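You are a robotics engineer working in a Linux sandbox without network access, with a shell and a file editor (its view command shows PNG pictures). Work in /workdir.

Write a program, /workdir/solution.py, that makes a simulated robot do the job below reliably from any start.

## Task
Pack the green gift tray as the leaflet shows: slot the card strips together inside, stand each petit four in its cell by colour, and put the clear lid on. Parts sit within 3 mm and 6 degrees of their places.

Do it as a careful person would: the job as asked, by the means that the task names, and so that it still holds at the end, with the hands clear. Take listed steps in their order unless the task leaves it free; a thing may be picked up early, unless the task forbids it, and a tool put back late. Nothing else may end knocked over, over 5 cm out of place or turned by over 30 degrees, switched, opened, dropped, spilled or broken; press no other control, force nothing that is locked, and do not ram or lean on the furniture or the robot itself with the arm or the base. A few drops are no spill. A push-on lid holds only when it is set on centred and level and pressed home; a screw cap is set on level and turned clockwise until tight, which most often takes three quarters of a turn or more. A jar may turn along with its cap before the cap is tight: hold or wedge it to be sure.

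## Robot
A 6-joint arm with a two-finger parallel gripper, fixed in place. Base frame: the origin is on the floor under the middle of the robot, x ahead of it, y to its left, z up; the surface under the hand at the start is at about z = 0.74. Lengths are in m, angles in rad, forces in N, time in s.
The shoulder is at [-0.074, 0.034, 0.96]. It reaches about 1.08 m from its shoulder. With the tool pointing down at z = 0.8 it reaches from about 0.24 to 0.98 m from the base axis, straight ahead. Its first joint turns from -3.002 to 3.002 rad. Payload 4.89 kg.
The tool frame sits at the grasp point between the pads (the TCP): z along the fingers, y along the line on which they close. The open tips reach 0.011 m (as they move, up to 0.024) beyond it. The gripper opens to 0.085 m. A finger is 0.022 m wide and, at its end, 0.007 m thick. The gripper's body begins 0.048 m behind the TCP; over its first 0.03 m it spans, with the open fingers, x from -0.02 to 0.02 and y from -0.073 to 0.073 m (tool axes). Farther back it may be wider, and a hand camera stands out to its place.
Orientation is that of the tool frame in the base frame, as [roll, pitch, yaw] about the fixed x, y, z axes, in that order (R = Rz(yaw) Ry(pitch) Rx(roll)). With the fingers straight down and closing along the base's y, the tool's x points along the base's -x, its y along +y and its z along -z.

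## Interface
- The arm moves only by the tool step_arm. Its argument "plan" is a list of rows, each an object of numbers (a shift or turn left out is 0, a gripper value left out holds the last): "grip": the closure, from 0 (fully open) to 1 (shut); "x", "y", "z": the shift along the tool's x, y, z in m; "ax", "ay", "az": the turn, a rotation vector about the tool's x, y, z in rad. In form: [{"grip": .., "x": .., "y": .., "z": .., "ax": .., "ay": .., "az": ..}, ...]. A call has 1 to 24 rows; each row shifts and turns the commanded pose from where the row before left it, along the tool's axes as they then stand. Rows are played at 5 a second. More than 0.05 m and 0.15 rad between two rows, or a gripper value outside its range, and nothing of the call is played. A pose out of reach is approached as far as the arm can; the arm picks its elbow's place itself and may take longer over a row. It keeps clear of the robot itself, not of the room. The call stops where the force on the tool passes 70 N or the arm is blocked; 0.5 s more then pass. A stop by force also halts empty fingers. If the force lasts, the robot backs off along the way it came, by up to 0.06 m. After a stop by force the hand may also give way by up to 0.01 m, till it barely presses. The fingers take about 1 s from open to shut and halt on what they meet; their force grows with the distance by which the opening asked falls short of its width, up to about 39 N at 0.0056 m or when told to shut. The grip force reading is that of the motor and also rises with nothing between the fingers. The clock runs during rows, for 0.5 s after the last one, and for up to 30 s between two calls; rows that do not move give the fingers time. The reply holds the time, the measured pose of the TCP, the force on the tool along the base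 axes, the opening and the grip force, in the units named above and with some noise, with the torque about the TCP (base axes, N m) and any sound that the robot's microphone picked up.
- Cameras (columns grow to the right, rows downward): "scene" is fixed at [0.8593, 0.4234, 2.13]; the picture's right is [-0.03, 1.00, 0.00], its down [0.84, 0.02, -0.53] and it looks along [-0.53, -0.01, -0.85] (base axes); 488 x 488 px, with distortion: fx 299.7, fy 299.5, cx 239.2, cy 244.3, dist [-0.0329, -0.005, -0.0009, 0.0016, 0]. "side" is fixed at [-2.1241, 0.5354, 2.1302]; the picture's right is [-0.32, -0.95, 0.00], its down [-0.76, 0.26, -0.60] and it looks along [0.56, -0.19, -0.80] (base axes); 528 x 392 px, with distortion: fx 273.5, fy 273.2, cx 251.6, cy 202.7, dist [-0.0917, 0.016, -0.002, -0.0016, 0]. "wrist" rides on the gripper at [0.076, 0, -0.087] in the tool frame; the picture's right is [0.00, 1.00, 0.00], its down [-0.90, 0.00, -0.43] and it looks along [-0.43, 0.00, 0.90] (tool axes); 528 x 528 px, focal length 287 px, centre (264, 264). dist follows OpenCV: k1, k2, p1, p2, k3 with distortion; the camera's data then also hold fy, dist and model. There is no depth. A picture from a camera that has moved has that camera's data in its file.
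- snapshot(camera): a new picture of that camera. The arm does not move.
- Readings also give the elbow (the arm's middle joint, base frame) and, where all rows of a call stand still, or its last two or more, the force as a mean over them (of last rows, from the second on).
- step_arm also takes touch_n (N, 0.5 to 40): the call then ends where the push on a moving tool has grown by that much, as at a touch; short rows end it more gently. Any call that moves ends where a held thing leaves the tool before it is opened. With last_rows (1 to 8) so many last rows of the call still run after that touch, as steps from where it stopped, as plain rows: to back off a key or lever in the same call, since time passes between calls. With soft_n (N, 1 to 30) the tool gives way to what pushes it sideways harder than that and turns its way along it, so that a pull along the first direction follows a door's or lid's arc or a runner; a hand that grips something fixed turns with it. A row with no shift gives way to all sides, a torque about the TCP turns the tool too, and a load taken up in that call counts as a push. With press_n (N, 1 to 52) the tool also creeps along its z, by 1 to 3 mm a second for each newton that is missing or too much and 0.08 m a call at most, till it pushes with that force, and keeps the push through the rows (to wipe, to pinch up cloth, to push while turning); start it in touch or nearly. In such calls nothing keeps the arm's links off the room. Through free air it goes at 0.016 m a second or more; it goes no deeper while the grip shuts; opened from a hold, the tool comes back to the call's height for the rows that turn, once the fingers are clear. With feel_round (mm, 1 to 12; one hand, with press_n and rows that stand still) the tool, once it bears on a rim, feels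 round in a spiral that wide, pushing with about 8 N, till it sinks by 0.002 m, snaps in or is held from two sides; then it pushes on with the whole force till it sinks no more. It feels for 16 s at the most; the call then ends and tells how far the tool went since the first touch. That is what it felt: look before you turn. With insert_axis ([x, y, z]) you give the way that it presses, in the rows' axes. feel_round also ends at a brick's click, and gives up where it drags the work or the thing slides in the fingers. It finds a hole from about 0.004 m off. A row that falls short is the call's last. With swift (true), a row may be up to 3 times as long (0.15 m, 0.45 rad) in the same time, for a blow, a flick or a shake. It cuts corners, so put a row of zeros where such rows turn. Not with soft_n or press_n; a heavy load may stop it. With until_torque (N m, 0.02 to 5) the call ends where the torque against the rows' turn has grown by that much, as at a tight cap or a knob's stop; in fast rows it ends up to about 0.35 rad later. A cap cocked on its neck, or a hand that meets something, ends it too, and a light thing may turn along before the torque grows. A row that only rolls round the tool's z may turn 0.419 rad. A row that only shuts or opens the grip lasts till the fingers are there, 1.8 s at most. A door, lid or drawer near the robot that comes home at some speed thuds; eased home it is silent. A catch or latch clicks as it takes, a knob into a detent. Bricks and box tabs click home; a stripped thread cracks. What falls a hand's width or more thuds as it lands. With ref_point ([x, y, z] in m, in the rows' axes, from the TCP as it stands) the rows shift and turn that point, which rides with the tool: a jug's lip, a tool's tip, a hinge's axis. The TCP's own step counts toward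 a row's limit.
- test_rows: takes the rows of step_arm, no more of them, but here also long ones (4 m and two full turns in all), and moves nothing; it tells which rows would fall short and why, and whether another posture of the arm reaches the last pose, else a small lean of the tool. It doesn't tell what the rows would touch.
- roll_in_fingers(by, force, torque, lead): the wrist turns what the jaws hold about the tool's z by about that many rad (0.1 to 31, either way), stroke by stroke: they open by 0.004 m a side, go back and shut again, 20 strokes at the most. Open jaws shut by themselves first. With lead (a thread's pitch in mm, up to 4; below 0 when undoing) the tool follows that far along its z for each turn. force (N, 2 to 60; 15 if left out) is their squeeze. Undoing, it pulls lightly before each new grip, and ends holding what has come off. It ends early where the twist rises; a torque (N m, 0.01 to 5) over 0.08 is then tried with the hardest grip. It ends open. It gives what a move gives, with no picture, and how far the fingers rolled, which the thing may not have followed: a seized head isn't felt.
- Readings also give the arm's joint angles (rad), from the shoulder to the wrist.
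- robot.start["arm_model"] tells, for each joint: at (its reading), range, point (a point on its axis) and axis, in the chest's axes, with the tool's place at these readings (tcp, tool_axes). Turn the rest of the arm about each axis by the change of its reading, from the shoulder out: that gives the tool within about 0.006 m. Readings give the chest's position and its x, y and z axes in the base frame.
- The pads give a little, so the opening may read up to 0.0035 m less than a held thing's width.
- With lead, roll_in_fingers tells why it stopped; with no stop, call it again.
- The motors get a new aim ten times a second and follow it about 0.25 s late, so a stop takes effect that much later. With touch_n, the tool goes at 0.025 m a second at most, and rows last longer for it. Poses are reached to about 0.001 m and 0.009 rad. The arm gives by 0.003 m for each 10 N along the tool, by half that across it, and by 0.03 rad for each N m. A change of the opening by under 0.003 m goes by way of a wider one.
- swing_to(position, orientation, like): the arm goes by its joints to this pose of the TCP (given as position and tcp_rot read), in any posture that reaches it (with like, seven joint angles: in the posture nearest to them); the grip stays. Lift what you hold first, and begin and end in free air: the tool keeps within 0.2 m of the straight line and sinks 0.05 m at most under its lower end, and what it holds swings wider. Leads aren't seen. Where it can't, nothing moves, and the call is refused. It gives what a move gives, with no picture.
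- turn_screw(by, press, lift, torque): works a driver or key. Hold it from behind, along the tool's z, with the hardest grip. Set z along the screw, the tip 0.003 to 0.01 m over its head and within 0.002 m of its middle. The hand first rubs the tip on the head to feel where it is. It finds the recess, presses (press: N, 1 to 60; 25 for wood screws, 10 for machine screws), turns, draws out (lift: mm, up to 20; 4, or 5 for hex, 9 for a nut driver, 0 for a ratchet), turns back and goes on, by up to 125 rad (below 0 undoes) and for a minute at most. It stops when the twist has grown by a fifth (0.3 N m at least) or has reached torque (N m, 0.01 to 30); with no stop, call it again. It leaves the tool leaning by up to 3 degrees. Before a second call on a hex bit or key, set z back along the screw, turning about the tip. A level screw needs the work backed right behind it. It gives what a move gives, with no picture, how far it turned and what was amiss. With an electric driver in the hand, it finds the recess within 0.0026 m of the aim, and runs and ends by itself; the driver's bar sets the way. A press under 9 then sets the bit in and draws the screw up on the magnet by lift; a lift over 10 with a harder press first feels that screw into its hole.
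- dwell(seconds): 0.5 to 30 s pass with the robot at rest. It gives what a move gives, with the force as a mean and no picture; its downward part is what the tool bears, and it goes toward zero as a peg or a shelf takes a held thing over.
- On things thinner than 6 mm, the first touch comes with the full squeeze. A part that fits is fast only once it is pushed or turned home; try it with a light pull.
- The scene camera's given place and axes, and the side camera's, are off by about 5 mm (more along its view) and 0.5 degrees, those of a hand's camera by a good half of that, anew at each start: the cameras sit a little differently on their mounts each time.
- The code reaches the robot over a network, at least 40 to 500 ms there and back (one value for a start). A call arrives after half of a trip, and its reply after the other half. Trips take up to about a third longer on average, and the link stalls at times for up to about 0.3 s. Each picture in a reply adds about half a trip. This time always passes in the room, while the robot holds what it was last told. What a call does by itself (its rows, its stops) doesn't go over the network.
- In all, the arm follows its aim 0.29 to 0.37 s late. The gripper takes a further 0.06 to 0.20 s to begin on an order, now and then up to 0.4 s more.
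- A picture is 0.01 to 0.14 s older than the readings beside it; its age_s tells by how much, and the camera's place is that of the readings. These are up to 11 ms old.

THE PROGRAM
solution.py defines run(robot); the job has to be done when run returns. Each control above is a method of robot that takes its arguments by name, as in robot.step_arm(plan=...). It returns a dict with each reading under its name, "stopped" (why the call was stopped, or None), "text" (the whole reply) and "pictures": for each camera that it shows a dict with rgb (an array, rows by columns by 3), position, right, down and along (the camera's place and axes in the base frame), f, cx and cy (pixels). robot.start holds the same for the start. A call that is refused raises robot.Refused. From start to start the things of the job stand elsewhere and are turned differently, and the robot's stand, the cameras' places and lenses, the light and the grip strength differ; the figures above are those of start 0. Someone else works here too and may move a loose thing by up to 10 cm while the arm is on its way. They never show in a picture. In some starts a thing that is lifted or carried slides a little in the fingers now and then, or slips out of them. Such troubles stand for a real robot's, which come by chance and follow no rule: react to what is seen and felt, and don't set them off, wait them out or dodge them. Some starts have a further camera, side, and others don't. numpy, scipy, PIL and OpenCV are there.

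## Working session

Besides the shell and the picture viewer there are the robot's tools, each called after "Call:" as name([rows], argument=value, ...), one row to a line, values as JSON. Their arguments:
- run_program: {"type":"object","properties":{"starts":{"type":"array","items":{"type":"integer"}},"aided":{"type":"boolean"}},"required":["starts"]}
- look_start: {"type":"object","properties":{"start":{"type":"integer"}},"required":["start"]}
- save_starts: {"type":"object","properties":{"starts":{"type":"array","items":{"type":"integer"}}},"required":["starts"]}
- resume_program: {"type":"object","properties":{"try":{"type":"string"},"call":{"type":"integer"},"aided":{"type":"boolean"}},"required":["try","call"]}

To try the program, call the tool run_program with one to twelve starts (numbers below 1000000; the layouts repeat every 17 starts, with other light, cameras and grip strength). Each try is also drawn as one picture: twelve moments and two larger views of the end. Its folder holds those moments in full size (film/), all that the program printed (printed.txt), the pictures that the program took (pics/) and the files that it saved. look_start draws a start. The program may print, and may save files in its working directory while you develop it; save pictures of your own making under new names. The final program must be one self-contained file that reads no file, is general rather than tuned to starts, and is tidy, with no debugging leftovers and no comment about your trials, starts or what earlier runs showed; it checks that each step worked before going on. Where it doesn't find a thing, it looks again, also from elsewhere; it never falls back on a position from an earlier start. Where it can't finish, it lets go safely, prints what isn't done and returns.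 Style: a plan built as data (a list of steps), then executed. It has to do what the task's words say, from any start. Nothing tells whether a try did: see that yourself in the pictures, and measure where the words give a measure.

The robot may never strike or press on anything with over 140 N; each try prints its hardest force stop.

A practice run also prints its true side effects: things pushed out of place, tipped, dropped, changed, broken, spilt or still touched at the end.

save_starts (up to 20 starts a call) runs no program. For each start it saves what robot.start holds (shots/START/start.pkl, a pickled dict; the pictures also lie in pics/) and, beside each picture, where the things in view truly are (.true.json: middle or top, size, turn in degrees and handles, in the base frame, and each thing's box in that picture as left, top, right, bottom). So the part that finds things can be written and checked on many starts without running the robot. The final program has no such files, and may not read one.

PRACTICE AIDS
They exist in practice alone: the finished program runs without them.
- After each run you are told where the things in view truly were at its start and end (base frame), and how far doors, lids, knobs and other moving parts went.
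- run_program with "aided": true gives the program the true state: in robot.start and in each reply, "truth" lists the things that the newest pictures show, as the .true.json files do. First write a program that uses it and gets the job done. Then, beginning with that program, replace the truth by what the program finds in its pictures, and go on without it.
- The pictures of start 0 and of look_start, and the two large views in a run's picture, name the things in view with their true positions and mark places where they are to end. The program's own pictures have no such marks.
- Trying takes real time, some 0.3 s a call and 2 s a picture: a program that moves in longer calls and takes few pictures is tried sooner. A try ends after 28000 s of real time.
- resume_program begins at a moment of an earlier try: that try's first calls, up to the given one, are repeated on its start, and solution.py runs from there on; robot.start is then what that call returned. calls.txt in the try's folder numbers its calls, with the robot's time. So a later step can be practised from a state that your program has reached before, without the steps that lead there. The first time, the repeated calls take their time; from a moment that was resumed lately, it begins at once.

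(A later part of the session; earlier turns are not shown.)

```bash
cd /workdir && sed -n 1,420p src/d_job.py
```

```text
# ---------------------------------------------------------------- the job

# Views of the tray for checking the camera: (ahead of its middle, height, quarter turns, pitch).
CALIBRATION_VIEWS = [(0.09, 0.82, -1, 0), (0, 0.91, -1, 0), (0, 1.05, 0, 0), (-0.1, 0.87, 0, -0.35),
                     (0.02, 0.88, 0, 0.35), (0, 0.91, 1, 0), (0.09, 0.82, 1, 0)]
STRIP_GRIP = {"long": (-0.054, 0, 0.0085), "short": (0.027, 0, 0.0085)}     # the TCP from a strip's place
# A strip is barely shorter than the tray is wide, so one lower corner goes in first and meets its wall:
# (that corner's distance ahead of its place, its height over the floor, how far it dips under the other).
STRIP_PATH = [(-0.003, 0.036, 0.009), (-0.003, 0.0153, 0.009), (0.001, 0.0153, 0.009),
              (0.002, 0.0153, 0), (0.0015, -0.003, 0)]
# The lid goes on in the same way, one long rim first.
LID_PATH = [(0.0025, 0.04, 0.012), (0.0025, 0.0145, 0.012), (-0.001, 0.0145, 0.012),
            (-0.001, 0.0145, 0), (-0.001, -0.006, 0)]
SPARE_SPOT = (0.0, -0.135)            # bare table beside the rack, in the rack's axes
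BENCH_SPOTS = [(-0.05, -0.01), (0.03, -0.01), (0.11, -0.01)]                # on the empty rack


def strip_block(kind, strip):
    return Block(strip, (STRIP_LENGTH[kind] / 2, 0), STRIP_THICKNESS / 2)


def cake_block(cake):
    return Block(raised(cake, 0.002), (0, 0), CAKE_WIDTH / 2 + 0.0005)


class Workplace:
    """What is known of the table, how to look at it, and how to take hold of things."""

    def __init__(self, robot):
        self.arm = Arm(robot)
        self.table = self.tray = self.rack = self.lid = None
        self.racked = []              # (kind, place) of the strips that stand in the rack
        self.slotted = {}             # (kind, x) of the strips in the tray: how far each is twisted
        self.loose = []               # (colour, place) of the upright petits fours outside the tray
        self.cells = {}               # as read_cells gives them
        self.held = None              # the kind of thing in the hand, and the pose in that thing's axes
        self.lost = None              # the kind of thing that went astray, and about where
        self.missed = []              # the poses of the grips tried since the last good one

    # ------------------------------------------------------------ what stands where

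    def slot(self, kind, x):
        return within(self.tray, x, 0, GRID_TOP, 0 if kind == "long" else QUARTER)

    def standing_strips(self):
        slotted = [(kind, within(self.slot(kind, x), 0, 0, 0, twist)) for (kind, x), twist in self.slotted.items()]
        return [strip_block(*strip) for strip in self.racked + slotted]

    def standing_cakes(self):
        packed = [(found[0], within(self.tray, *cell + found[1], FLOOR + CAKE_HEIGHT))
                  for cell, found in self.cells.items() if found]
        return self.loose + packed

    def walls(self):
        middles = [side * way * (TRAY_HALF + 0.0015) for way in np.eye(2) for side in (-1, 1)]
        return [Block(within(self.tray, *middle, WALL[:, 1].max()), TRAY_HALF * (middle == 0), 0.0015)
                for middle in middles]

    def blocks(self, but=None):
        """Everything that the hand must keep clear of, but a petit four at a given place."""
        cakes = [cake_block(cake) for _, cake in self.standing_cakes() if but is None or apart(cake, but) > 0.015]
        room_wall = Block(within(self.table.place, 0, -self.table.half[1] - 1.03, 2), (2, 1), 0)
        return self.walls() + cakes + self.standing_strips() + [
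            room_wall, leaflet_stand(self.table),
            Block(place_at(TABLE_MIDDLE, TABLE), (2, 2), 0), Block(raised(self.tray, FLOOR), TRAY_HALF + 0.009, 0),
            Block(raised(self.rack, RACK_HEIGHT), RACK_HALF, 0), Block(self.lid, LID_HALF, 0),
            Block(raised(self.lid, KNOT_HEIGHT), BOW_HALF, 0)]

    def on_rack(self, place):
        return box(*to_local(self.rack, place[:3])[:2], *RACK_HALF)

    def cell_of(self, place):
        x, y, _ = to_local(self.tray, place[:3])
        return next((cell for cell in CELLS if box(x - cell[0], y - cell[1], CELL / 2 + 0.001, CELL / 2 + 0.001)), None)

    # ------------------------------------------------------------ looking

    def look_from(self, pose, stride=0.04):
        self.arm.travel(pose, stride)
        return self.arm.look(self.table)

    def look_down(self, position, height):
        return self.look_from(place_at(position, height, self.arm.polar(position)[1]))

    def survey(self, lean=-0.1):
        """Look over the table from high up, for the rough places of everything."""
        arm, views = self.arm, []
        arm.rise(1.0, 0.04)
        if not self.held:
            arm.grip(FULL_OPENING)
        for bearing in np.radians([85, 50, 18]):
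            arm.travel(place_at(arm.pivot, 1.18, bearing, lean, ahead=0.5))
            views.append(arm.look(self.table))
        for name, find in (("tray", find_tray), ("rack", find_rack), ("lid", find_lid)):
            before = getattr(self, name)
            place = before if self.held and self.held[0] == name else find(views, TABLE_MIDDLE, 0.7)
            if place is None:
                if lean < -0.2:
                    raise Trouble(f"the {name} is nowhere to be seen")
                return self.survey(lean - 0.12)
            if name == "tray" and before is not None:
                place[3] = nearest_turn(place[3], before[3])
            setattr(self, name, place)
        self.table, self.loose = self.table or find_table(views, self.rack), []
        for view in views:
            self.note_cakes(view, TABLE_MIDDLE, 0.7, forget=0)
        log('survey', mm(self.tray), mm(self.rack), mm(self.lid), [(c, mm(p[:2])) for c, p in self.loose])  #DBG
        return views

    def note_cakes(self, view, centre, half, forget=0.03):
        """Take note of the upright petits fours round a position, and forget any that are gone from it."""
        self.loose = [(colour, cake) for colour, cake in self.loose if apart(cake, centre) > forget]
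        found = find_cakes(view, place_at(centre, TABLE + 0.002 + CAKE_HEIGHT), (half, half))
        found = [cake for cake in found if not self.on_rack(cake[1]) and self.cell_of(cake[1]) is None]
        if not self.racked and apart(centre, self.rack) < half + 0.15:
            found += find_cakes(view, raised(self.rack, RACK_HEIGHT + CAKE_HEIGHT), RACK_HALF)
        for colour, cake in found:
            self.loose = [other for other in self.loose if apart(other[1], cake) > 0.028] + [(colour, cake)]

    def look_at_tray(self, pose_for, stride=0.04):
        """A view from the pose that pose_for() gives for the tray's place, once that place is confirmed."""
        for attempt in range(4):
            view = self.look_from(pose_for(), stride)
            tray = fit_tray(view, self.tray)
            log('tray', None if tray is None else mm((tray - self.tray)[[0, 1, 3]]))  #DBG
            if tray is not None and apart(tray, self.tray) < 0.006 and abs(tray[3] - self.tray[3]) < 0.05:
                self.tray = tray
                return view
            if tray is None:
                view = self.look_from(place_at(self.tray, 1.0 + 0.03 * attempt, self.tray[3] + QUARTER), stride)
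                rough = find_tray([view], self.tray, 0.35)
                if rough is None:
                    self.survey()
                    continue
                rough[3] = nearest_turn(rough[3], self.tray[3])
                tray = fit_tray(view, rough)
                tray = rough if tray is None else tray
            self.tray = tray
        raise Trouble("the tray is not clearly seen")

    def inspect(self):
        """Look at what is in the tray."""
        view = self.look_at_tray(lambda: place_at(self.tray, 0.93, self.tray[3] + QUARTER))
        for kind, x in self.slotted:
            self.note_strip(view, kind, x)
        self.cells = read_cells(view, self.tray)
        log('inspect', mm(list(self.slotted.values())), {(round(c[0] / CELL + 2.5), int(c[1] > 0)): f and (f[0][0], mm(f[1])) for c, f in self.cells.items()})  #DBG
        return view

    def note_strip(self, view, kind, x):
        seen = fit_line(view, self.slot(kind, x), STRIP_LENGTH[kind] / 2, 0.014)
        log('  line', kind, None if seen is None else mm(relative(self.slot(kind, x), seen)[[1, 3]])) if (kind, x) not in self.slotted else 0  #DBG
        if seen is not None and apart(seen, self.slot(kind, x)) < 0.003:
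            self.slotted[kind, x] = relative(self.slot(kind, x), seen)[3]

    def look_at_rack(self):
        for _ in range(2):
            view = self.look_from(place_at(self.rack, 1.05, self.rack[3], ahead=0.02))
            rough = find_rack([view], self.rack, 0.35)
            rack = None if rough is None else fit_rack(view, rough)
            if rack is not None:
                self.rack, self.racked = rack, find_strips(view, rack)
                log('rack', mm(rack[[0, 1, 3]]), ''.join(k[0] for k, _ in self.racked))  #DBG
                return
            self.survey()
        raise Trouble("the rack is not clearly seen")

    def look_at_lid(self, near, tilt_spread=FIXED):
        """The lid's exact place, or None."""
        rough = find_lid([self.look_down(near, 1.0)], near, 0.3)
        if rough is None:
            self.survey()
            rough = self.lid
        views = [self.look_from(place_at(rough, height, rough[3], ahead=ahead))
                 for height, ahead in ((0.96, 0.06), (0.88, -0.01))]
        lid = fit_lid(views, rough, 0.02 if tilt_spread > FIXED else FIXED, 0.2, tilt_spread)
        log('lid', mm(rough), mm(lid))  #DBG
        if tilt_spread == FIXED:
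            self.lid = rough if lid is None else lid
        return lid

    def look_at_obstacles(self):
        """Bring the places of the lid and the tray up to date, before reaching in between them."""
        self.arm.grip(0.04)
        self.look_at_lid(self.lid)
        self.look_at_tray(lambda: place_at(self.tray, 0.93, self.tray[3] + QUARTER))

    def known_things(self, kind):
        return self.standing_strips() if kind in STRIP_LENGTH else [cake_block(c) for _, c in self.standing_cakes()]

    def best_fit(self, kinds, view_sets, centre, reach, ruled_out=()):
        fits = [(kind, *fit_fallen(views, kind, self.known_things(kind) + list(ruled_out), centre, reach))
                for views in view_sets for kind in kinds]
        kind, place, score = max(fits, key=lambda fit: fit[2])
        log('fit', len(view_sets[0]), kind, mm(place[:3]), np.degrees(place[3:]).round().tolist(), 'up', axes_of(place)[:, 2].round(2).tolist(), score)  #DBG
        return (kind, place) if score > (0.025 if kind in STRIP_LENGTH else 0.05) else None

    def look_round(self, spot, height, ahead=-0.02):
        """Views of a spot from three sides, with the hand upright."""
        arm, views = self.arm, []
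        for turn in (2.1, 0, -2.1):
            pose = place_at(spot, height, arm.polar(spot)[1] + turn, ahead=ahead)
            distance, bearing = arm.polar(pose)
            pose[:2] = place_at(arm.pivot, 0, bearing, ahead=min(distance, UPRIGHT_REACH))[:2]
            views.append(self.look_from(pose))
        return views

    def sightings(self, kinds, near):
        """Spots where a fallen thing may be: those seen round a given one, then those seen anywhere."""
        ruled_out = []
        for look, centre, reach, count in ((lambda: [self.look_round(near, 0.95)], near, 0.17, 2),
                                           (lambda: [[view] for view in self.survey()], TABLE_MIDDLE, 0.65, 5)):
            view_sets = look()
            for _ in range(count):
                found = self.best_fit(kinds, view_sets, centre, reach, ruled_out)
                if found is None:
                    break
                yield found[1]
                ruled_out.append(Block(place_at(found[1], found[1][2] + 0.013), (0, 0), 0.04))

    def find_fallen(self, kinds, near, is_there=False):
        """The kind and exact place of a fallen thing, confirmed from three sides."""
        self.arm.grip(FULL_OPENING)
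        height, reach = (0.93, 0.12) if "long" in kinds else (0.85, 0.04)
        for spot in chain([near] * is_there, self.sightings(kinds, near)):
            for _ in range(2):
                found = self.best_fit(kinds, [self.look_round(spot, height)], spot, reach)
                if found is None:
                    break
                if apart(found[1], spot) < 0.7 * reach:
                    return found
                spot = found[1]
        raise Trouble("what has fallen is nowhere to be seen")

    # ------------------------------------------------------------ taking and letting go

    def take(self, kind, thing, grip):
        """Come down along the fingers onto a thing, grip it, lift it and check the grip."""
        arm, beyond = self.arm, 0.003 * grip.lands
        way = [*grip.by_way_of, within(grip.pose, 0, 0, -beyond)]
        self.missed.append(grip.pose)
        arm.grip(grip.opening)
        arm.travel(within(way[0], 0, 0, 0.028))
        left = arm.feel(way, 2.5, 0.002 if grip.lands or grip.by_way_of else 0.004)
        log('take', kind, mm(grip.pose), grip.opening, 'left', mm(left))  #DBG
        if left > 0.002 + 2 * beyond:
            raise Trouble("the fingers met something on the way down")
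        if grip.lands:
            arm.move(raised(arm.aim, -0.001))
        self.shut(kind, thing, grip)
        arm.move(raised(arm.aim, 0.02), 0.005)
        if arm.opening > 1.8 * grip.width:
            arm.move(raised(arm.aim, -0.02), 0.005)
            self.let_go()
            raise Trouble("the fingers have caught something else as well")
        self.missed = []

    def shut(self, kind, thing, grip):
        arm = self.arm
        arm.grip(0)
        if arm.opening < 0.001 or abs(arm.opening - grip.width) > 0.006:
            arm.grip(grip.opening)
            raise Trouble(f"the fingers did not get the {kind} one")
        self.held = kind, relative(squared(relative(arm.pose, thing)), np.zeros(6))

    def holding_at(self, place):
        """The pose that brings the held thing to a place."""
        return within(place, *self.held[1])

    def held_place(self, pose):
        return within(pose, *relative(self.held[1], np.zeros(6)))

    def check_hold(self):
        if self.arm.opening < 0.001:
            raise Trouble("the held thing has slipped out")

    def set_down(self, pose, leeway=0.008, force=2):
        """Carry the held thing to a pose and lower it till it stands."""
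        self.arm.travel(raised(pose, 0.02), 0.03)
        left = self.arm.feel([raised(pose, -leeway)], force)
        log('set_down', mm(left - leeway))  #DBG
        self.check_hold()

    def let_go(self, margin=0.01):
        self.check_hold()
        self.arm.grip(self.arm.opening + margin)
        self.held = None
        self.arm.move(raised(self.arm.aim, 0.04), 0.01)


class Job(Workplace):
    """The steps that pack the tray, each with its test, and the ways to put right what went wrong."""

    calibrated = closed = False
    lid_home = None

    # ------------------------------------------------------------ getting ready

    def is_calibrated(self):
        return self.calibrated

    def calibrate(self):
        """Find everything, then how the camera sits on its mount from views all round the tray."""
        self.survey()
        self.look_at_tray(lambda: place_at(self.tray, 1.05, self.tray[3] + QUARTER))
        views = [self.look_from(place_at(self.tray, height, self.tray[3] + QUARTER * (1 + turn), pitch, ahead))
                 for ahead, height, turn, pitch in CALIBRATION_VIEWS]
        mount, tray, worst = fit_mount(views, self.tray)
        log('mount', mm(mount), mm(tray), worst)  #DBG
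        if worst > 0.8:
            raise Trouble("the views of the tray do not agree")
        self.arm.mount, self.tray, self.calibrated = mount, tray, True

    def tidy(self):
        """After a trouble: free the hand, and see to whatever has gone astray."""
        arm = self.arm
        if self.held and arm.opening < 0.001:
            self.lost, self.held = (self.held[0], self.held_place(arm.aim)), None
        arm.rise(TRAVEL_HEIGHT)
        if self.held:
            kind = self.held[0]
            (self.put_lid_back if kind == "lid" else self.lay_strip_aside if kind in STRIP_LENGTH else self.bench_cake)()
        if self.lost and self.lost[0] not in STRIP_LENGTH:
            (kind, near), self.lost = self.lost, None
            self.retrieve_lid(near) if kind == "lid" else self.retrieve_cake(kind, near)

    # ------------------------------------------------------------ the strips

    def is_slotted(self, kind, x):
        return abs(self.slotted.get((kind, x), np.inf)) < 0.06

    def slot_strip(self, kind, x):
        if (kind, x) in self.slotted:
            return self.straighten(kind, x)
        self.take_strip(kind)
        short_of = self.lower_strip(kind, x)
        for _ in range(2):
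            if short_of > 0.008:
                self.regrip_strip()
                short_of = self.lower_strip(kind, x)
        if short_of > 0.008:
            raise Trouble("the strip does not go in")
        self.let_go()
        self.lost = kind, self.slot(kind, x)
        if abs(short_of) > 0.002:
            self.press_home(kind, x)
        self.note_strip(self.inspect(), kind, x)
        if (kind, x) not in self.slotted:
            raise Trouble("the strip is not seen in its place")
        self.lost = None

    def strip_grip(self, kind, strip):
        return Grip(within(strip, *STRIP_GRIP[kind]), 0.014, STRIP_THICKNESS)

    def take_strip(self, kind):
        """Take a strip that has gone astray, else the nearest one in the rack."""
        self.look_at_rack()
        strips = [place for other, place in self.racked if other == kind]
        wanted = sum(other == kind and (other, x) not in self.slotted for other, x in STRIPS)
        if len(strips) < wanted and self.pick_up_strip(kind, self.lost[1] if self.lost else self.rack):
            return
        if not strips:
            raise Trouble("there is no room to grip the fallen strip")
        strip = min(strips, key=lambda place: self.arm.polar(place)[0])
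        view = self.look_from(raised(self.strip_grip(kind, strip).pose, 0.08))
        piece = STRIP_GRIP[kind][0] - STRIP_GRIP["short"][0]
        seen = fit_line(view, within(strip, piece), STRIP_LENGTH["short"] / 2, 0.01)
        seen = None if seen is None else fit_end(view, within(seen, -piece), kind)
        if seen is None:
            raise Trouble("the strip is not where it was")
        self.take(kind, seen, self.strip_grip(kind, seen))
        self.racked = [other for other in self.racked if other[1] is not strip]

    def lower_strip(self, kind, x):
        """Lower the held strip into its place, one end first; tells how far short of the floor it stopped."""
        arm = self.arm
        view = self.look_at_tray(lambda: raised(self.holding_at(self.slot(kind, x)), 0.075), 0.03)
        self.check_hold()
        seen = fit_end(view, self.held_place(view.pose), kind)
        if seen is None:
            return np.inf
        self.held = kind, relative(seen, view.pose)
        end = STRIP_LENGTH[kind] / 2
        corners = [within(self.slot(kind, x), end + ahead, 0, height - STRIP_HEIGHT, 0, dip / (2 * end))
                   for ahead, height, dip in STRIP_PATH]
        poses = [self.holding_at(within(corner, -end, 0, STRIP_HEIGHT)) for corner in corners]
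        arm.move(poses[0], 0.02)
        short_of = arm.feel(poses[1:], 5) + STRIP_PATH[-1][1]
        log('short_of', mm(short_of))  #DBG
        return short_of

    def press_home(self, kind, x):
        """Push a strip down with the shut fingers, and feel that it is down."""
        self.arm.grip(0)
        pose = raised(self.slot(kind, x), tip_reach(0))
        self.arm.move(raised(pose, 0.016), 0.01)
        high = self.arm.feel([raised(pose, -0.004)], 5) - 0.004
        log('press_home', mm(high))  #DBG
        if abs(high) > 0.0025:
            raise Trouble("the strip does not go home")

    def straighten(self, kind, x):
        """Turn a twisted strip square by shutting the fingers on its end, just over the wall."""
        end = STRIP_LENGTH[kind] / 2
        opening = 2 * abs(self.slotted[kind, x]) * end + 0.01
        pose = within(self.slot(kind, x), -end - 0.004, 0, tip_reach(0) - 0.004)
        self.arm.grip(opening)
        self.arm.travel(raised(pose, 0.02))
        if not self.arm.feel([pose], 2):
            self.arm.grip(0)
            self.arm.grip(0.008)
        self.inspect()

    def regrip_strip(self):
        """Stand the held strip on the table, loosen the fingers, and grip it anew in the usual way."""
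        arm, kind = self.arm, self.held[0]
        self.set_down(self.holding_at(within(self.rack, *SPARE_SPOT, STRIP_HEIGHT)), 0.012, force=6)
        strip = self.held_place(arm.aim)
```

```bash
cd /workdir && sed -n 420,763p src/d_job.py
```

```text
        strip = self.held_place(arm.aim)
        strip = place_at(strip, TABLE + STRIP_HEIGHT, strip[3])
        arm.grip(0.007)
        self.held, self.lost = None, (kind, strip)
        grip = self.strip_grip(kind, strip)
        arm.move(grip.pose, 0.006, [place_at(arm.aim, grip.pose[2], arm.aim[3])])
        self.shut(kind, strip, grip)

    def lay_strip_aside(self):
        """Lay the held strip flat on the table beside the rack."""
        kind, spot = self.held[0], within(self.rack, *SPARE_SPOT)
        pose = self.held[1]
        self.set_down(within(spot, pose[0], 0, tip_reach(0) + 0.012, 0, 0, -0.3), 0.012)
        self.let_go(0.04)
        self.lost = kind, spot

    def strip_grips(self, kind, strip, blocks):
        """The best pinch of a fallen strip's faces and the best grip across its height, each None without room."""
        arm, bearing = self.arm, self.arm.polar(strip)[1]
        pinches = [grip for grip in face_grips(kind, strip, bearing) if arm.can_turn_to(grip.pose)]
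        return (best_grip(pinches, blocks, self.missed),
                best_grip(edge_grips(kind, face_up(strip, blocks), bearing), blocks, self.missed))

    def pick_up_strip(self, kind, strip):
        """Get a fallen strip into the hand by its upper edge; tells whether there was room for that."""
        pinch = across = None
        for round_ in range(7):
            self.lost = kind, strip
            if not (pinch or across):
                self.look_at_obstacles()
            _, strip = self.find_fallen([kind], strip, is_there=round_ > 0)
            blocks, upright = self.blocks(), axes_of(strip)[2, 2] > 0
            pinch, across = self.strip_grips(kind, strip, blocks)
            if pinch and (upright or not across):
                turn = nearest_turn(0, relative(strip, pinch.pose)[3])
                self.take(kind, within(strip, 0, 0, STRIP_HEIGHT / 2, turn), pinch)
                if upright:
                    self.regrip_strip()
                    return True
                self.lay_strip_aside()
                strip = self.lost[1]
            elif across:
                self.take(kind, face_up(strip, blocks), across)
                strip = self.lean_strip_on_rack()
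            else:
                strip = self.shift_strip(kind, strip, blocks)
                if strip is None:
                    return False
        raise Trouble("the fallen strip does not stand up")

    def lean_strip_on_rack(self):
        """Let the strip, held across its height, tip over the rack's side so that it leans there with one end free."""
        kind = self.held[0]
        along = STRIP_LENGTH[kind] / 2 - RACK_HALF[0] - (0.033 if kind == "short" else 0.045)
        strip = within(self.rack, along, -RACK_HALF[1] - 0.004, RACK_HEIGHT, 0, 0, 0.35)
        self.set_down(self.holding_at(strip))
        self.arm.move(raised(self.arm.aim, 0.001))
        self.let_go(0.005)
        return strip

    def shift_strip(self, kind, strip, blocks):
        """Slide a fallen strip to where it can be gripped, else as far as it goes; gives that place or None."""
        arm, shift = self.arm, None
        for shift, pose, below in slides(kind, face_up(strip, blocks), blocks, self.table):
            if any(self.strip_grips(kind, strip + shift, blocks)):
                break
        if shift is None:
            return None
        log('shift', mm(shift[:2]), below)  #DBG
        arm.grip(0)
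        arm.travel(raised(pose, 0.03))
        if arm.feel([raised(pose, -below)], 2):
            arm.wipe(shift, 3)
        else:
            arm.feel([arm.aim + shift], 3)
        arm.move(raised(arm.aim, 0.03))
        return strip + shift

    # ------------------------------------------------------------ the petits fours

    def is_filled(self, cell):
        found = self.cells.get(cell)
        return bool(found) and found[0] == CELLS[cell] and np.hypot(*found[1]) < 0.002

    def fill_cell(self, cell):
        colour, middle = CELLS[cell], within(self.tray, *cell, FLOOR + CAKE_HEIGHT)
        if cell not in self.cells:
            self.take_cake(colour, self.choose_cake(colour))
            self.lower_cake(cell)
        elif self.cells[cell] and self.cells[cell][0] == colour:
            self.take_cake(colour, within(middle, *self.cells[cell][1]))
            self.lower_cake(cell)
        else:
            del self.cells[cell]
            self.right_cake(CAKE_COLOURS, middle)
        self.inspect()

    def spare_cakes(self, colour):
        """The upright petits fours of a colour that are not in a cell of that colour, those in the tray first."""
        cakes = [cake for other, cake in self.standing_cakes() if other == colour != CELLS.get(self.cell_of(cake))]
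        return sorted(cakes, key=lambda cake: (self.cell_of(cake) is None, self.arm.polar(cake)[0]))

    def choose_cake(self, colour):
        if not self.spare_cakes(colour):
            self.survey()
        if not self.spare_cakes(colour):
            self.right_cake([colour], self.tray)
        return self.spare_cakes(colour)[0]

    def take_cake(self, colour, cake):
        arm, cell = self.arm, self.cell_of(cake)
        arm.grip(0.046)
        bearing = arm.polar(cake)[1]
        views = [self.look_from(place_at(cake, 0.9, bearing, ahead=0.02))]
        if cell is None:
            self.note_cakes(views[0], cake, 0.16)
            cake = min((c for other, c in self.loose if other == colour), key=lambda c: apart(c, cake), default=None)
            if cake is None or apart(cake, views[0].pose) > 0.12:
                raise Trouble("the petit four is not where it was")
        views.append(self.look_from(place_at(cake, 0.83, bearing, ahead=-0.01)))
        seen = fit_ring(views, colour, place_at(cake, cake[2]), 0.005)
        log('ring', colour, None if seen is None else mm(seen[:3]), fit_ring.last)  #DBG
        if seen is None:
            self.loose = [other for other in self.loose if other[1] is not cake]
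            self.lost = colour, cake
            raise Trouble("the petit four is not clearly seen")
        if cell is not None:
            seen[2] = TABLE + FLOOR + CAKE_HEIGHT
        grip = self.cake_grip(raised(seen, -CAKE_HEIGHT / 2))
        self.take(colour, place_at(seen, seen[2], grip.pose[3]), grip)
        self.loose = [other for other in self.loose if apart(other[1], seen) > 0.02]
        self.cells.pop(cell, None)

    def cake_grip(self, middle):
        arm = self.arm
        if self.cell_of(middle) and middle[2] < TABLE + FLOOR + CAKE_WIDTH / 2 + 0.003:
            return cell_grip(self.tray, middle)
        grips = [grip._replace(pose=arm.leaning_out(grip.pose, tip_reach(grip.width)))
                 for grip in cake_grips(middle[:3], axes_of(middle)[:, 2], arm.polar(middle)[1])]
        grip = best_grip(grips, self.blocks(but=middle), self.missed)
        if grip is None:
            raise Trouble("there is no room to grip the petit four")
        return grip

    def lower_cake(self, cell):
        """Bring the held petit four down into a cell as far as the fingers can go, and let it go."""
        arm, colour = self.arm, self.held[0]

        def goal(x=cell[0]):
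            return self.holding_at(within(self.tray, x, cell[1], FLOOR + CAKE_HEIGHT, QUARTER))

        view = self.look_at_tray(lambda: raised(goal(np.clip(cell[0], -0.07, 0.07)), 0.08), 0.03)
        self.check_hold()
        expected = self.held_place(view.pose)
        found = [cake for other, cake in find_cakes(view, expected, (0.028, 0.028)) if other == colour]
        seen = fit_ring([view], colour, found[0] if found else expected, 0.003, 0.15)
        log('in hand', len(found), None if seen is None else mm(relative(expected, seen)), fit_ring.last)  #DBG
        if seen is not None:
            if abs(relative(expected, seen)[4]) < 0.1:
                seen = fit_ring([view], colour, within(expected, *to_local(expected, seen[:3])), 0.002)
            log('  level', None if seen is None else mm(relative(expected, seen)), fit_ring.last)  #DBG
            if seen is not None:
                self.held = colour, relative(seen, view.pose)
        pose = goal()
        tips = to_base(pose, hand_points(CAKE_WIDTH))[:, 2].min()
        pose = raised(pose, max(TABLE + GRID_TOP + 0.001 - tips, 0))
        arm.move(raised(goal(), STRIP_HEIGHT + 0.006), 0.02, [raised(goal(), 0.06)])
        left = arm.feel([pose], 2, 0.003)
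        log('lower', mm(left), 'drop', mm(pose[2] - goal()[2]))  #DBG
        if left > 0.005:
            raise Trouble("the petit four met something on the way down")
        self.let_go(0.008)

    def retrieve_cake(self, colour, near):
        """Find a petit four that has gone astray, and have it stand upright."""
        self.inspect()
        self.note_cakes(self.look_down(near, 0.98), near, 0.25, forget=0.1)
        if sum(other == colour for other, _ in self.standing_cakes()) < list(CELLS.values()).count(colour):
            self.right_cake([colour], near)
            self.inspect()

    def right_cake(self, colours, near):
        """Take a fallen petit four to the empty rack and turn it there till it stands upright."""
        self.look_at_obstacles()
        self.look_at_rack()
        for round_ in range(6):
            colour, middle = self.find_fallen(colours, near, is_there=round_ > 0)
            axis, colours = axes_of(middle)[:, 2], [colour]
            ahead = self.rack[3] + QUARTER
            on_bench = self.on_rack(middle) and abs(to_local(self.rack, middle[:3])[1]) < 0.05
            if on_bench and axis[2] > 0.9:
                self.loose.append((colour, place_at(middle, TABLE + RACK_HEIGHT + CAKE_HEIGHT)))
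                return
            if on_bench and (axis[2] < -0.9 or np.cos(heading(axis) - ahead) > 0.8):
                near = self.turn_cake(colour, middle, ahead if axis[2] < -0.9 else heading(axis))
            else:
                self.take(colour, within(middle, 0, 0, CAKE_HEIGHT / 2), self.cake_grip(middle))
                near = self.bench_cake()
        raise Trouble("the petit four does not stand up")

    def bench_cake(self):
        """Put the held petit four on the empty rack, its top toward the tray's side if it lies."""
        arm, colour = self.arm, self.held[0]
        spots = [within(self.rack, *spot, RACK_HEIGHT + CAKE_HEIGHT / 2) for spot in BENCH_SPOTS]
        spot = max(spots, key=lambda s: min([0.06] + [apart(s, cake) for _, cake in self.loose]))
        axis = axes_of(self.held_place(arm.aim))[:, 2]
        yaw = self.rack[3] + (0 if abs(axis[2]) > 0.95 else nearest_turn(QUARTER + arm.aim[3] - heading(axis), 0, 2 * np.pi))
        pose = place_at((0, 0), 0, yaw, arm.aim[4])
        pose[:3] = spot[:3] - within(self.held_place(pose), 0, 0, -CAKE_HEIGHT / 2)[:3]
        self.set_down(pose)
        self.let_go()
        if axis[2] > 0.95:
            self.loose.append((colour, raised(spot, CAKE_HEIGHT / 2)))
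        return spot

    def turn_cake(self, colour, middle, yaw):
        """Grip a petit four with the hand leaning one way and set it down leaning the other."""
        middle = place_at(middle, TABLE + RACK_HEIGHT + CAKE_WIDTH / 2)
        start, end = (within(place_at(middle, middle[2], yaw, pitch), 0, 0, tip_reach(CAKE_WIDTH) - 0.005)
                      for pitch in (0.96, -0.44))
        self.take(colour, within(start, 0, 0, -0.004), Grip(start, 0.046, CAKE_WIDTH))
        self.arm.move(raised(end, 0.02), 0.01)
        self.set_down(end)
        self.let_go()
        return middle

    # ------------------------------------------------------------ the lid

    def is_closed(self):
        return self.closed

    def take_lid(self, near, tilt_spread=FIXED):
        self.arm.grip(0.04)
        lid = self.look_at_lid(near, tilt_spread)
        if lid is None:
            raise Trouble("the lid is not clearly seen")
        self.take("lid", lid, Grip(within(lid, 0, 0, tip_reach(KNOT_WIDTH) + 0.0026), 0.038, KNOT_WIDTH))
        self.arm.rise(0.88)

    def seat(self):
        return place_at(self.tray, TABLE + FLOOR + LID_HEIGHT, self.tray[3])

    def close_lid(self):
        self.take_lid(self.lid)
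        if self.lower_lid() > 0.005:
            raise Trouble("the lid does not go on")
        self.arm.feel([raised(self.arm.aim, -0.008)], 18, 0.001)
        self.let_go(0.016)
        self.lost = "lid", self.seat()
        views = [self.look_from(place_at(self.tray, height, self.tray[3], ahead=ahead))
                 for height, ahead in ((0.88, -0.02), (0.96, 0.06))]
        lid, tray = fit_lid(views, self.seat(), 0.005, 0.2, 0.05), fit_tray(views[0], self.tray)
        self.tray = self.tray if tray is None else tray
        log('lid end', None if lid is None else mm(relative(self.seat(), lid)))  #DBG
        if lid is None or (np.abs(relative(self.seat(), lid)) > [0.003, 0.003, 0.002, 0.03, 1, 0.04]).any():
            raise Trouble("the lid does not sit right")
        self.lost, self.closed = None, True

    def lower_lid(self):
        """Lower the held lid onto the tray, one long rim first; tells how far short of its seat it stopped."""
        view = self.look_at_tray(lambda: within(self.holding_at(self.seat()), -0.03, 0, 0.075), 0.03)
        self.check_hold()
        seen = fit_lid([view], self.held_place(view.pose), 0.002, FIXED)
        log('lid in hand', None if seen is None else mm(relative(self.held_place(view.pose), seen)))  #DBG
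        if seen is None:
            return np.inf
        self.held = "lid", relative(seen, view.pose)
        side = LID_HALF[1]
        rims = [within(self.seat(), 0, side + ahead, height - LID_HEIGHT, 0, 0, -dip / (2 * side))
                for ahead, height, dip in LID_PATH]
        poses = [self.holding_at(within(rim, 0, -side, LID_HEIGHT)) for rim in rims]
        self.arm.move(poses[0], 0.02)
        short_of = self.arm.feel(poses[1:], 6) + LID_PATH[-1][1]
        log('lid short_of', mm(short_of))  #DBG
        return short_of

    def put_lid_back(self):
        self.arm.rise(0.88)
        self.arm.travel(raised(self.holding_at(self.lid), 0.075), 0.03)
        self.set_down(self.holding_at(self.lid))
        self.let_go(0.016)
        self.inspect()

    def retrieve_lid(self, near):
        self.lost = "lid", near
        self.take_lid(near, tilt_spread=0.2)
        self.lost = None
        self.put_lid_back()


# ---------------------------------------------------------------- the plan

Step = namedtuple("Step", "what is_done do arguments")
MOST_TRIES = 10


def make_plan():
    """The steps in the leaflet's order."""
    plan = [Step("find the parts and check the camera", Job.is_calibrated, Job.calibrate, ())]
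    plan += [Step(f"slot in the {kind} strip at {1000 * x:.0f} mm", Job.is_slotted, Job.slot_strip, (kind, x))
             for kind, x in STRIPS]
    plan += [Step(f"stand a {colour} petit four at ({1000 * cell[0]:.0f}, {1000 * cell[1]:.0f}) mm",
                  Job.is_filled, Job.fill_cell, (cell,))
             for colour in CAKE_COLOURS for cell in CELLS if CELLS[cell] == colour]
    return plan + [Step("put the lid on", Job.is_closed, Job.close_lid, ())]


def run(robot):
    """Keep doing the plan's first open step, tidying up after any trouble, till none is open."""
    robot = Recorder(robot)  #DBG
    job, plan = Job(robot), make_plan()  #FINAL
    job, plan = new_job(robot), make_plan()  #DBG
    globals().get('PRELUDE', id)(job)  #DBG
    tries = dict.fromkeys(plan, 0)
    troubled = False
    while True:
        open_steps = [step for step in plan if not step.is_done(job, *step.arguments)]
        if not open_steps or tries[open_steps[0]] >= MOST_TRIES:
            break
        if globals().get('STOP', lambda j: 0)(job): break  #DBG
        step = open_steps[0]
        keep(job)  #DBG
        try:
            if troubled:
                log('==== tidy')  #DBG
                job.tidy()
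                troubled = False
            else:
                log('====', step.what)  #DBG
                tries[step] += 1
                step.do(job, *step.arguments)
        except (Trouble, robot.Refused) as trouble:
            log('TROUBLE', trouble)  #DBG
            tries[step] += troubled
            troubled = True
        except Exception:  #DBG
            import traceback; log('CRASH', traceback.format_exc()); print(traceback.format_exc()); break  #DBG
    if open_steps:
        job.arm.grip(job.arm.opening + 0.01)
        if "STOP" not in globals() or not STOP(job):  #DBG
         print("Not done:", "; ".join(step.what for step in open_steps)[:100])  #DBG
        print("Not done:", "; ".join(step.what for step in open_steps))  #FINAL
    job.arm.rise(1.0, 0.04)
    print('tries', {s.what[:40]: n for s, n in tries.items() if n > 1})  #DBG
```

```bash
cd /workdir && cat src/c_arm.py src/z_dev.py
```

```text
# ---------------------------------------------------------------- the arm

class Arm:
    """Moves the tool by absolute poses, grips, and looks through the wrist camera."""

    def __init__(self, robot):
        self.robot, self.reading = robot, robot.start
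        self.pivot = np.array(robot.start["arm_model"]["point"][0][:2])
        self.aim = self.pose
        self.offset = robot.start["pictures"]["wrist"]["position"] - to_base(self.aim, TOOL_AXES @ CAMERA_AT)
        self.mount = np.zeros(6)

    @property
    def pose(self):
        axes = Rotation.from_euler("xyz", self.reading["tcp_rot"]).as_matrix() @ TOOL_AXES
        pose = place_of(self.reading["position"], axes)
        pose[3] = nearest_turn(pose[3], self.polar(pose)[1], 2 * np.pi)
        return pose

    @property
    def opening(self):
        return self.reading["gripper_width"]

    def polar(self, point):
        """Distance and bearing from the first joint's axis."""
        return apart(point, self.pivot), heading(np.subtract(point[:2], self.pivot))

    def can_turn_to(self, pose):
        return abs(nearest_turn(pose[3] - self.polar(pose)[1], 0, 2 * np.pi)) < MOST_TURN

    def in_range(self, pose):
        """The pose with its yaw within the last joint's range."""
        bearing = self.polar(pose)[1]
        turn = np.clip(nearest_turn(pose[3] - bearing, 0, 2 * np.pi), -MOST_TURN, MOST_TURN)
        return np.r_[pose[:3], bearing + turn, pose[4:]]

    def leaning_out(self, pose, about=0.0):
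        """The pose, its fingers tipped outward round a point so far beyond the TCP if the reach needs it."""
        bearing = self.polar(pose)[1]
        for lean in np.arange(0, 0.9, 0.02):
            turn = Rotation.from_rotvec(lean * np.array([np.sin(bearing), -np.cos(bearing), 0]))
            axes = turn.as_matrix() @ axes_of(pose)
            leaning = place_of(to_base(pose, -about * UP) + about * axes[:, 2], axes)
            wrist = to_base(place_at(leaning, max(leaning[2], TRAVEL_HEIGHT)), axes[:, 2] * WRIST_BACK)
            if apart((self.polar(wrist)[0], wrist[2]), SHOULDER) < WRIST_REACH:
                break
        return self.in_range(leaning)

    def way(self, start, end, stride):
        """Poses from one to another, swinging round the first joint's axis."""
        start, end = (np.r_[self.polar(pose), pose[2:]] for pose in (start, end))
        change = end - start
        length = np.linalg.norm(change[:3] * [1, max(start[0], end[0]), 1])
        count = int(np.ceil(max(length / stride, np.abs(change[3:]).sum() / min(10 * stride, 0.13), 1)))
        return [np.r_[self.pivot + p[0] * np.array([np.cos(p[1]), np.sin(p[1])]), p[2:]]
                for p in np.linspace(start, end, count + 1)[1:]]

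    def follow(self, poses, **options):
        """Play rows through the poses; tells whether a touch that was asked for ended them."""
        for first in range(0, len(poses), 24):
            rows = []
            for pose in poses[first:first + 24]:
                axes = axes_of(self.aim) @ TOOL_AXES
                turn = Rotation.from_matrix(axes.T @ axes_of(pose) @ TOOL_AXES).as_rotvec()
                change = np.r_[(pose[:3] - self.aim[:3]) @ axes, turn]
                rows.append(dict(zip(("x", "y", "z", "ax", "ay", "az"), change.tolist())))
                self.aim = pose
            self.reading = self.robot.step_arm(plan=rows, **options)
            stop = self.reading["stopped"]
            if stop and "as was asked" in stop:
                return True
            if stop or "out of reach" in self.reading["text"]:
                self.aim = self.pose
                raise Trouble(stop or "a pose is out of reach")
        return False

    def move(self, goal, stride=0.04, by_way_of=()):
        """Go through free air to a pose."""
        goal = self.leaning_out(goal)
        corners, poses = [self.aim, *by_way_of, goal], []
        for start, end in zip(corners, corners[1:]):
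            if np.abs(end - start).max() > 0.0002:
                poses += self.way(start, end, stride) + [end]
        self.follow(poses + [goal])
        if (np.abs(self.pose - goal) > np.repeat((0.007, 0.03), 3)).any():
            self.aim = self.pose
            self.follow(self.way(self.aim, goal, stride) + [goal])

    def travel(self, goal, stride=0.04):
        """Like move, but up first, then across above everything on the table, then down."""
        goal = self.leaning_out(goal)
        far = apart(self.aim, goal) > 0.012 or np.abs(self.aim - goal)[3:].max() > 0.12
        corners = [raised(pose, max(TRAVEL_HEIGHT - pose[2], 0)) for pose in (self.aim, goal)]
        self.move(goal, stride, corners if far else ())

    def rise(self, height, stride=0.02):
        if self.aim[2] < height:
            self.move(raised(self.aim, height - self.aim[2]), stride)

    def feel(self, poses, force, stride=0.002):
        """Go slowly through the poses till the push grows by `force`; tells how far from the last that was.

        Slow moves are the exact ones, so what is left over after one goes toward correcting the aim.
        """
        poses = [self.in_range(pose) for pose in poses]
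        for goal in poses:
            change, weights = goal - self.aim, np.repeat((1, 0.04), 3)
            if self.follow(self.way(self.aim, goal, stride), touch_n=force):
                self.aim = goal + change * ((self.pose - goal) * weights @ change) / (change * weights @ change)
                return max(np.linalg.norm((self.aim - poses[-1])[:3]), 0.0001)
        log('  feel', mm(self.pose - self.aim))  #DBG
        self.aim = self.aim + 0.35 * (self.pose - self.aim)
        return 0.0

    def wipe(self, shift, force):
        """Slide the fingertips by a shift while they push down."""
        self.follow(self.way(self.aim, self.aim + shift, 0.0015), press_n=force)
        self.aim = raised(self.pose, -GIVE * force)

    def grip(self, opening):
        closure = float(np.clip(1 - opening / FULL_OPENING, 0, 1))
        self.reading = self.robot.step_arm(plan=[{"grip": closure}, {"z": 0.0}, {"z": 0.0}])

    def look(self, table):
        picture = self.robot.snapshot(camera="wrist")["pictures"]["wrist"]
        return View(picture, self.opening, self.offset, self.mount, table)


# ---------------------------------------------------------------- choosing a grip

# A grip that "lands" goes on till the fingertips touch what the thing lies on.
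Grip = namedtuple("Grip", "pose opening width merit lands by_way_of", defaults=(0.0, False, ()))
# The shifts worth trying for a fallen strip that cannot be gripped where it is: along it and across it.
SHIFTS = sorted(product(np.arange(-6, 7) * 0.02, np.arange(-3, 4) * 0.011), key=np.linalg.norm)[1:]


def grip_at(tips, left, up, opening, width, merit=0.0, lands=False):
    """The grip with the fingertips' middle at a point, closing along `left`, the wrist toward `up`."""
    up = up - left * (up @ left)
    up = up / np.linalg.norm(up)
    pose = place_of(tips + up * tip_reach(width), np.stack([np.cross(left, up), left, up], 1))
    return Grip(pose, opening, width, merit, lands)


@lru_cache(maxsize=None)
def hand_points(opening):
    """Points on the fingers, the gripper's body, the camera and the wrist, in a pose's axes."""
    tip, half = -tip_reach(0), opening / 2
    levels = [(tip + z, 0.011, half, half + thick) for z, thick in
              ((0, 0.0075), (0.005, 0.008), (0.01, 0.009), (0.015, 0.012), (0.02, 0.016), (0.03, 0.022))]
    levels += [(0.015, 0.021, half, half + 0.03), (0.048, 0.021, 0, 0.073), (0.08, 0.045, 0, 0.073),
               (WRIST_BACK, 0.05, 0, 0.06)]
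    points = [(x, side * y, z) for z, wide, inner, outer in levels for side in (-1, 1)
              for x in np.linspace(-wide, wide, 7) for y in np.linspace(inner, outer, 3)]
    return np.array(points + [(x, y, 0.075) for x in (-0.1, -0.06) for y in (-0.025, 0.025)])


def clearance(points, blocks):
    """The least distance between the points and the blocks."""
    least, low = np.inf, points[:, 2].min()
    for block in blocks:
        if block.place[2] < low - 0.005:
            continue
        local = to_local(block.place, points)
        out = np.abs(local[:, :2]) - block.half
        aside = np.hypot(*np.maximum(out, 0).T) + np.minimum(out.max(1), 0) - block.radius
        least = min(least, np.maximum(aside, local[:, 2]).min())
    return least


def room(grip, blocks):
    """The least distance between the blocks and the hand at a grip, from open to nearly shut on the thing."""
    openings = grip.opening + 0.006 * grip.lands, (grip.opening + grip.width) / 2, grip.width
    points = np.concatenate([hand_points(round(opening, 3)) for opening in openings])
    points = to_base(grip.pose, points + (tip_reach(0) - tip_reach(grip.width)) * UP)
    if grip.lands:
        points -= 0.002 * UP
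        blocks = [block for block in blocks if block.place[2] > points[:, 2].min() + 0.003]
    return clearance(points, blocks)


def best_grip(grips, blocks, missed=()):
    """The grip with the most merit and room, rather not one that has missed; None where the hand fits nowhere."""
    def worth(space, grip):
        return 4 * min(space, 0.003) + grip.merit - 0.015 * sum(apart(grip.pose, pose) < 0.008 for pose in missed)

    rated = [(room(grip, blocks), grip) for grip in grips if axes_of(grip.pose)[2, 2] > 0.55]
    return max((pair for pair in rated if pair[0] > 0.0004), key=lambda pair: worth(*pair), default=(0, None))[1]


def squared(inside):
    """A thing's place in a pose's axes, once the shutting fingers have centred it and turned it square."""
    axes = axes_of(inside)
    side = axes[:, np.argmax(np.abs(axes[1]))]
    angle = np.arccos(min(abs(side[1]), 1))
    turn = Rotation.from_rotvec(np.cross(side * np.sign(side[1]), [0, 1, 0]) / np.sinc(angle / np.pi))
    return place_of(inside[:3] * [1, abs(inside[1]) > 0.011, 1], turn.as_matrix() @ axes)


def face_grips(kind, strip, bearing):
    """Pinches of a fallen strip's faces from its higher edge, the hand less slanted than the strip."""
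    along, _, up = (axes_of(strip) * np.sign(axes_of(strip)[2, 2])).T
    last = STRIP_LENGTH[kind] / 2 - 0.0115
    for way, slack in product((along, -along), (0.2, 0.4, 0.6)):
        frame = place_of(np.zeros(3), np.stack([way, np.cross(up, way), up], 1))
        frame[5] -= np.clip(frame[5], -slack, slack)
        _, left, wrist = axes_of(frame).T
        for x, depth in product(np.linspace(-last, last, 5 if kind == "short" else 15), (0.007, 0.01, 0.013)):
            slant = depth * (up @ left)
            tips = strip[:3] + x * along + (STRIP_HEIGHT / 2 - depth) * up + slant / 2 * left
            merit = depth - 0.02 * abs(x) - 0.01 * slack + 0.001 * np.cos(frame[3] - bearing)
            yield grip_at(tips, left, wrist, 0.013 + abs(slant), STRIP_THICKNESS, merit)


def face_up(strip, blocks):
    """A lying strip's place with z out of its upper face and y toward its upper edge.

    One that is nearly level and close over a block is taken to lie on that.
    """
    _, normal, left = axes_of(strip).T
    up = normal * np.sign(normal[2])
    flat = place_of(strip[:3], np.stack([np.cross(left, up), left, up], 1))
    under = max((block.place[2] for block in blocks if covers(block, flat) and block.place[2] < flat[2] + 0.002),
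                default=TABLE)
    lies_on = up[2] > 0.94 and flat[2] - under < 0.006
    return place_at(flat, under + STRIP_THICKNESS / 2, flat[3]) if lies_on else flat


def strip_clearance(kind, flat, blocks):
    """The least distance between a fallen strip's upper face and the blocks; below 0 if it rests on an edge."""
    outline = list(product(np.linspace(-0.5, 0.5, 21) * STRIP_LENGTH[kind], (-0.012, 0.012), (0.001,)))
    return clearance(to_base(flat, outline), blocks)


def edge_grips(kind, flat, bearing):
    """Grips across a lying strip's height, off its slots, the hand tipped so that the pads' corners get down to it."""
    along, left, up = axes_of(flat).T
    left = left * np.sign(np.cos(flat[3] - bearing))
    spots = [x for x in np.arange(-6.5, 7) * 0.012 if abs(x) < STRIP_LENGTH[kind] / 2]
    for x, way, gap in product(spots, (along, -along), (0.002, 0.0035, 0.005)):
        yield grip_at(flat[:3] + x * along + 0.011 * way + 0.0003 * up, left, up - 0.12 * way,
                      STRIP_HEIGHT + 2 * gap, STRIP_HEIGHT, 2 * gap - 0.03 * abs(x), lands=True)


def sliding_poses(kind, flat, x, y, blocks):
    """Poses from which the shut fingers can slide a fallen strip by (x, y) in its axes, and how far below to feel.

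    They push it from behind, or drag it from above if it lies level and rests on no edge.
    """
    along, left, _ = axes_of(place_at(flat, 0, flat[3])).T
    lying = axes_of(flat)[2, 2] > 0.9
    for aside in (0, -0.007, 0.007, -0.012, 0.012):
        if y == 0:
            behind = to_base(flat, (-np.sign(x) * (STRIP_LENGTH[kind] / 2 + 0.018), 0, 0)) + aside * left
            yield grip_at(behind + (0.001 if lying else -0.005) * UP, along, UP, 0, 0).pose, 0.008 * lying
        if lying and abs(aside) < 0.01 and strip_clearance(kind, flat, blocks) > 0:
            for spot in (0, -0.03, 0.03):
                yield grip_at(to_base(flat, (spot, aside, 0.004)), left, UP, 0, 0).pose, 0.008


def slides(kind, flat, blocks, table):
    """The shifts of a fallen strip for which there is room, shortest first, each with its sliding pose."""
    least = min(strip_clearance(kind, flat, blocks), 0) - 0.001
    for x, y in SHIFTS:
        shift = np.r_[axes_of(place_at(flat, 0, flat[3])) @ (x, y, 0), 0, 0, 0]
        if covers(table, flat + shift, -0.02) and strip_clearance(kind, flat + shift, blocks) > least:
            for pose, below in sliding_poses(kind, flat, x, y, blocks):
                if all(room(Grip(pose + part * shift, 0, 0), blocks) > 0.001 for part in np.linspace(0, 1, 7)):
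                    yield shift, pose, below
                    break


def cake_grips(middle, axis, bearing):
    """Grips from above on a petit four whose axis has any direction."""
    steep, ahead = abs(axis[2]), heading(axis)
    across = [(bearing + turn, -0.002 * abs(turn)) for turn in np.radians(np.arange(-90, 91, 10))]
    high = middle + np.sign(axis[2]) * axis * CAKE_HEIGHT / 2
    top = np.r_[middle[:2] + (high - middle)[:2] * steep, high[2]]
    sides = [(top, np.array([-np.sin(yaw), np.cos(yaw), 0]), merit)
             for yaw, merit in (across if steep > 0.95 else [(ahead, 0.0)])]
    if steep < 0.5:
        sides.append((middle + UP * CAKE_WIDTH / 2, axis, -0.008))
    best = 0.008 if axis[2] > 0.95 else 0.014       # a shallow hold lets an upright one down deep into its cell
    return [grip_at(point - depth * UP, left, UP, CAKE_WIDTH + 2 * gap, CAKE_WIDTH, merit + gap - 2 * abs(depth - best))
            for point, left, merit in sides for depth in (0.006, 0.008, 0.011, 0.014) for gap in (0.003, 0.006)
            if point[2] - depth > TABLE + 0.0115]


def cell_grip(tray, middle):
    """A grip on a petit four in a cell: one finger first nudges it toward the wall, to get down beside it."""
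    x, y, _ = to_local(tray, middle[:3])
    over, down = GRID_TOP + 0.001, FLOOR + (0.023 if axes_of(middle)[2, 2] > 0.95 else 0.0212)
    path = [(min(abs(y) + 0.0025, 0.0315), over), (0.0355, over), (0.0315, over), (0.0315, down)]
    poses = [within(tray, x, np.sign(y) * out, height + tip_reach(0.042)) for out, height in path]
    return Grip(poses[-1], 0.042, CAKE_WIDTH, by_way_of=poses[:-1])


def mm(v):
    return None if v is None else np.round(np.asarray(v, float) * 1000, 1).tolist()


def log(*a):
    with open('log.txt', 'a') as f:
        print(*a, file=f)


class Recorder:
    def __init__(s, robot):
        s.r, s.start, s.n, s.Refused = robot, robot.start, 0, robot.Refused
        import pickle
        pickle.dump({k: v for k, v in robot.start.items() if k != 'pictures'}, open('start.pkl', 'wb'))

    def __getattr__(s, name):
        def call(**k):
            s.n += 1
            r = getattr(s.r, name)(**k)
            if name == 'snapshot':
                log('  #%d pic' % s.n)
                if 'truth' in r:
                    import pickle
                    with open('truth.pkl', 'ab') as f:
                        pickle.dump((s.n, r['truth']), f)
            elif 'position' in r:
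                extra = r['text'].split('\n')
                extra = [l for l in extra if not any(l.startswith(x) for x in ('clock', 'position', 'tcp_rot', 'force', 'torque', 'gripper_width', 'grasp_force', 'joint angles', 'elbow', 'chest', 'joints allow'))]
                o = {a: b for a, b in k.items() if a != 'plan'}
                log('  #%d t%.1f n%d' % (s.n, r['clock'], len(k.get('plan', []))), o or '', mm(r['position']), r['tcp_rot'], 'F', r['force'], 'T', r['torque'], 'w', r['gripper_width'], r['grasp_force'], ' '.join(extra)[:200])
            return r
        return call


def keep(job):
    import pickle
    def plain(v):
        return tuple(v) if isinstance(v, Block) else v
    with open('states.pkl', 'ab') as f:
        pickle.dump((job.arm.robot.n, {k: plain(v) for k, v in vars(job).items() if k != 'arm'}, {k: v for k, v in vars(job.arm).items() if k not in ('robot', 'reading')}), f)


def new_job(robot):
    if 'RESUME' not in globals():
        return Job(robot)
    import pickle, base64
    n, j, a = pickle.loads(base64.b64decode(RESUME))
    job, arm = Job.__new__(Job), Arm.__new__(Arm)
    vars(job).update(j); vars(arm).update(a); job.arm, arm.robot, robot.n = arm, robot, n
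    job.missed = []
    job.table = job.table and Block(*job.table)
    arm.reading = robot.step_arm(plan=[{"z": 0.0}])
    if job.held: job.tidy()
    log('mount', mm(arm.mount), mm(job.tray), 0); log('offset', mm(arm.offset))
    return job
```

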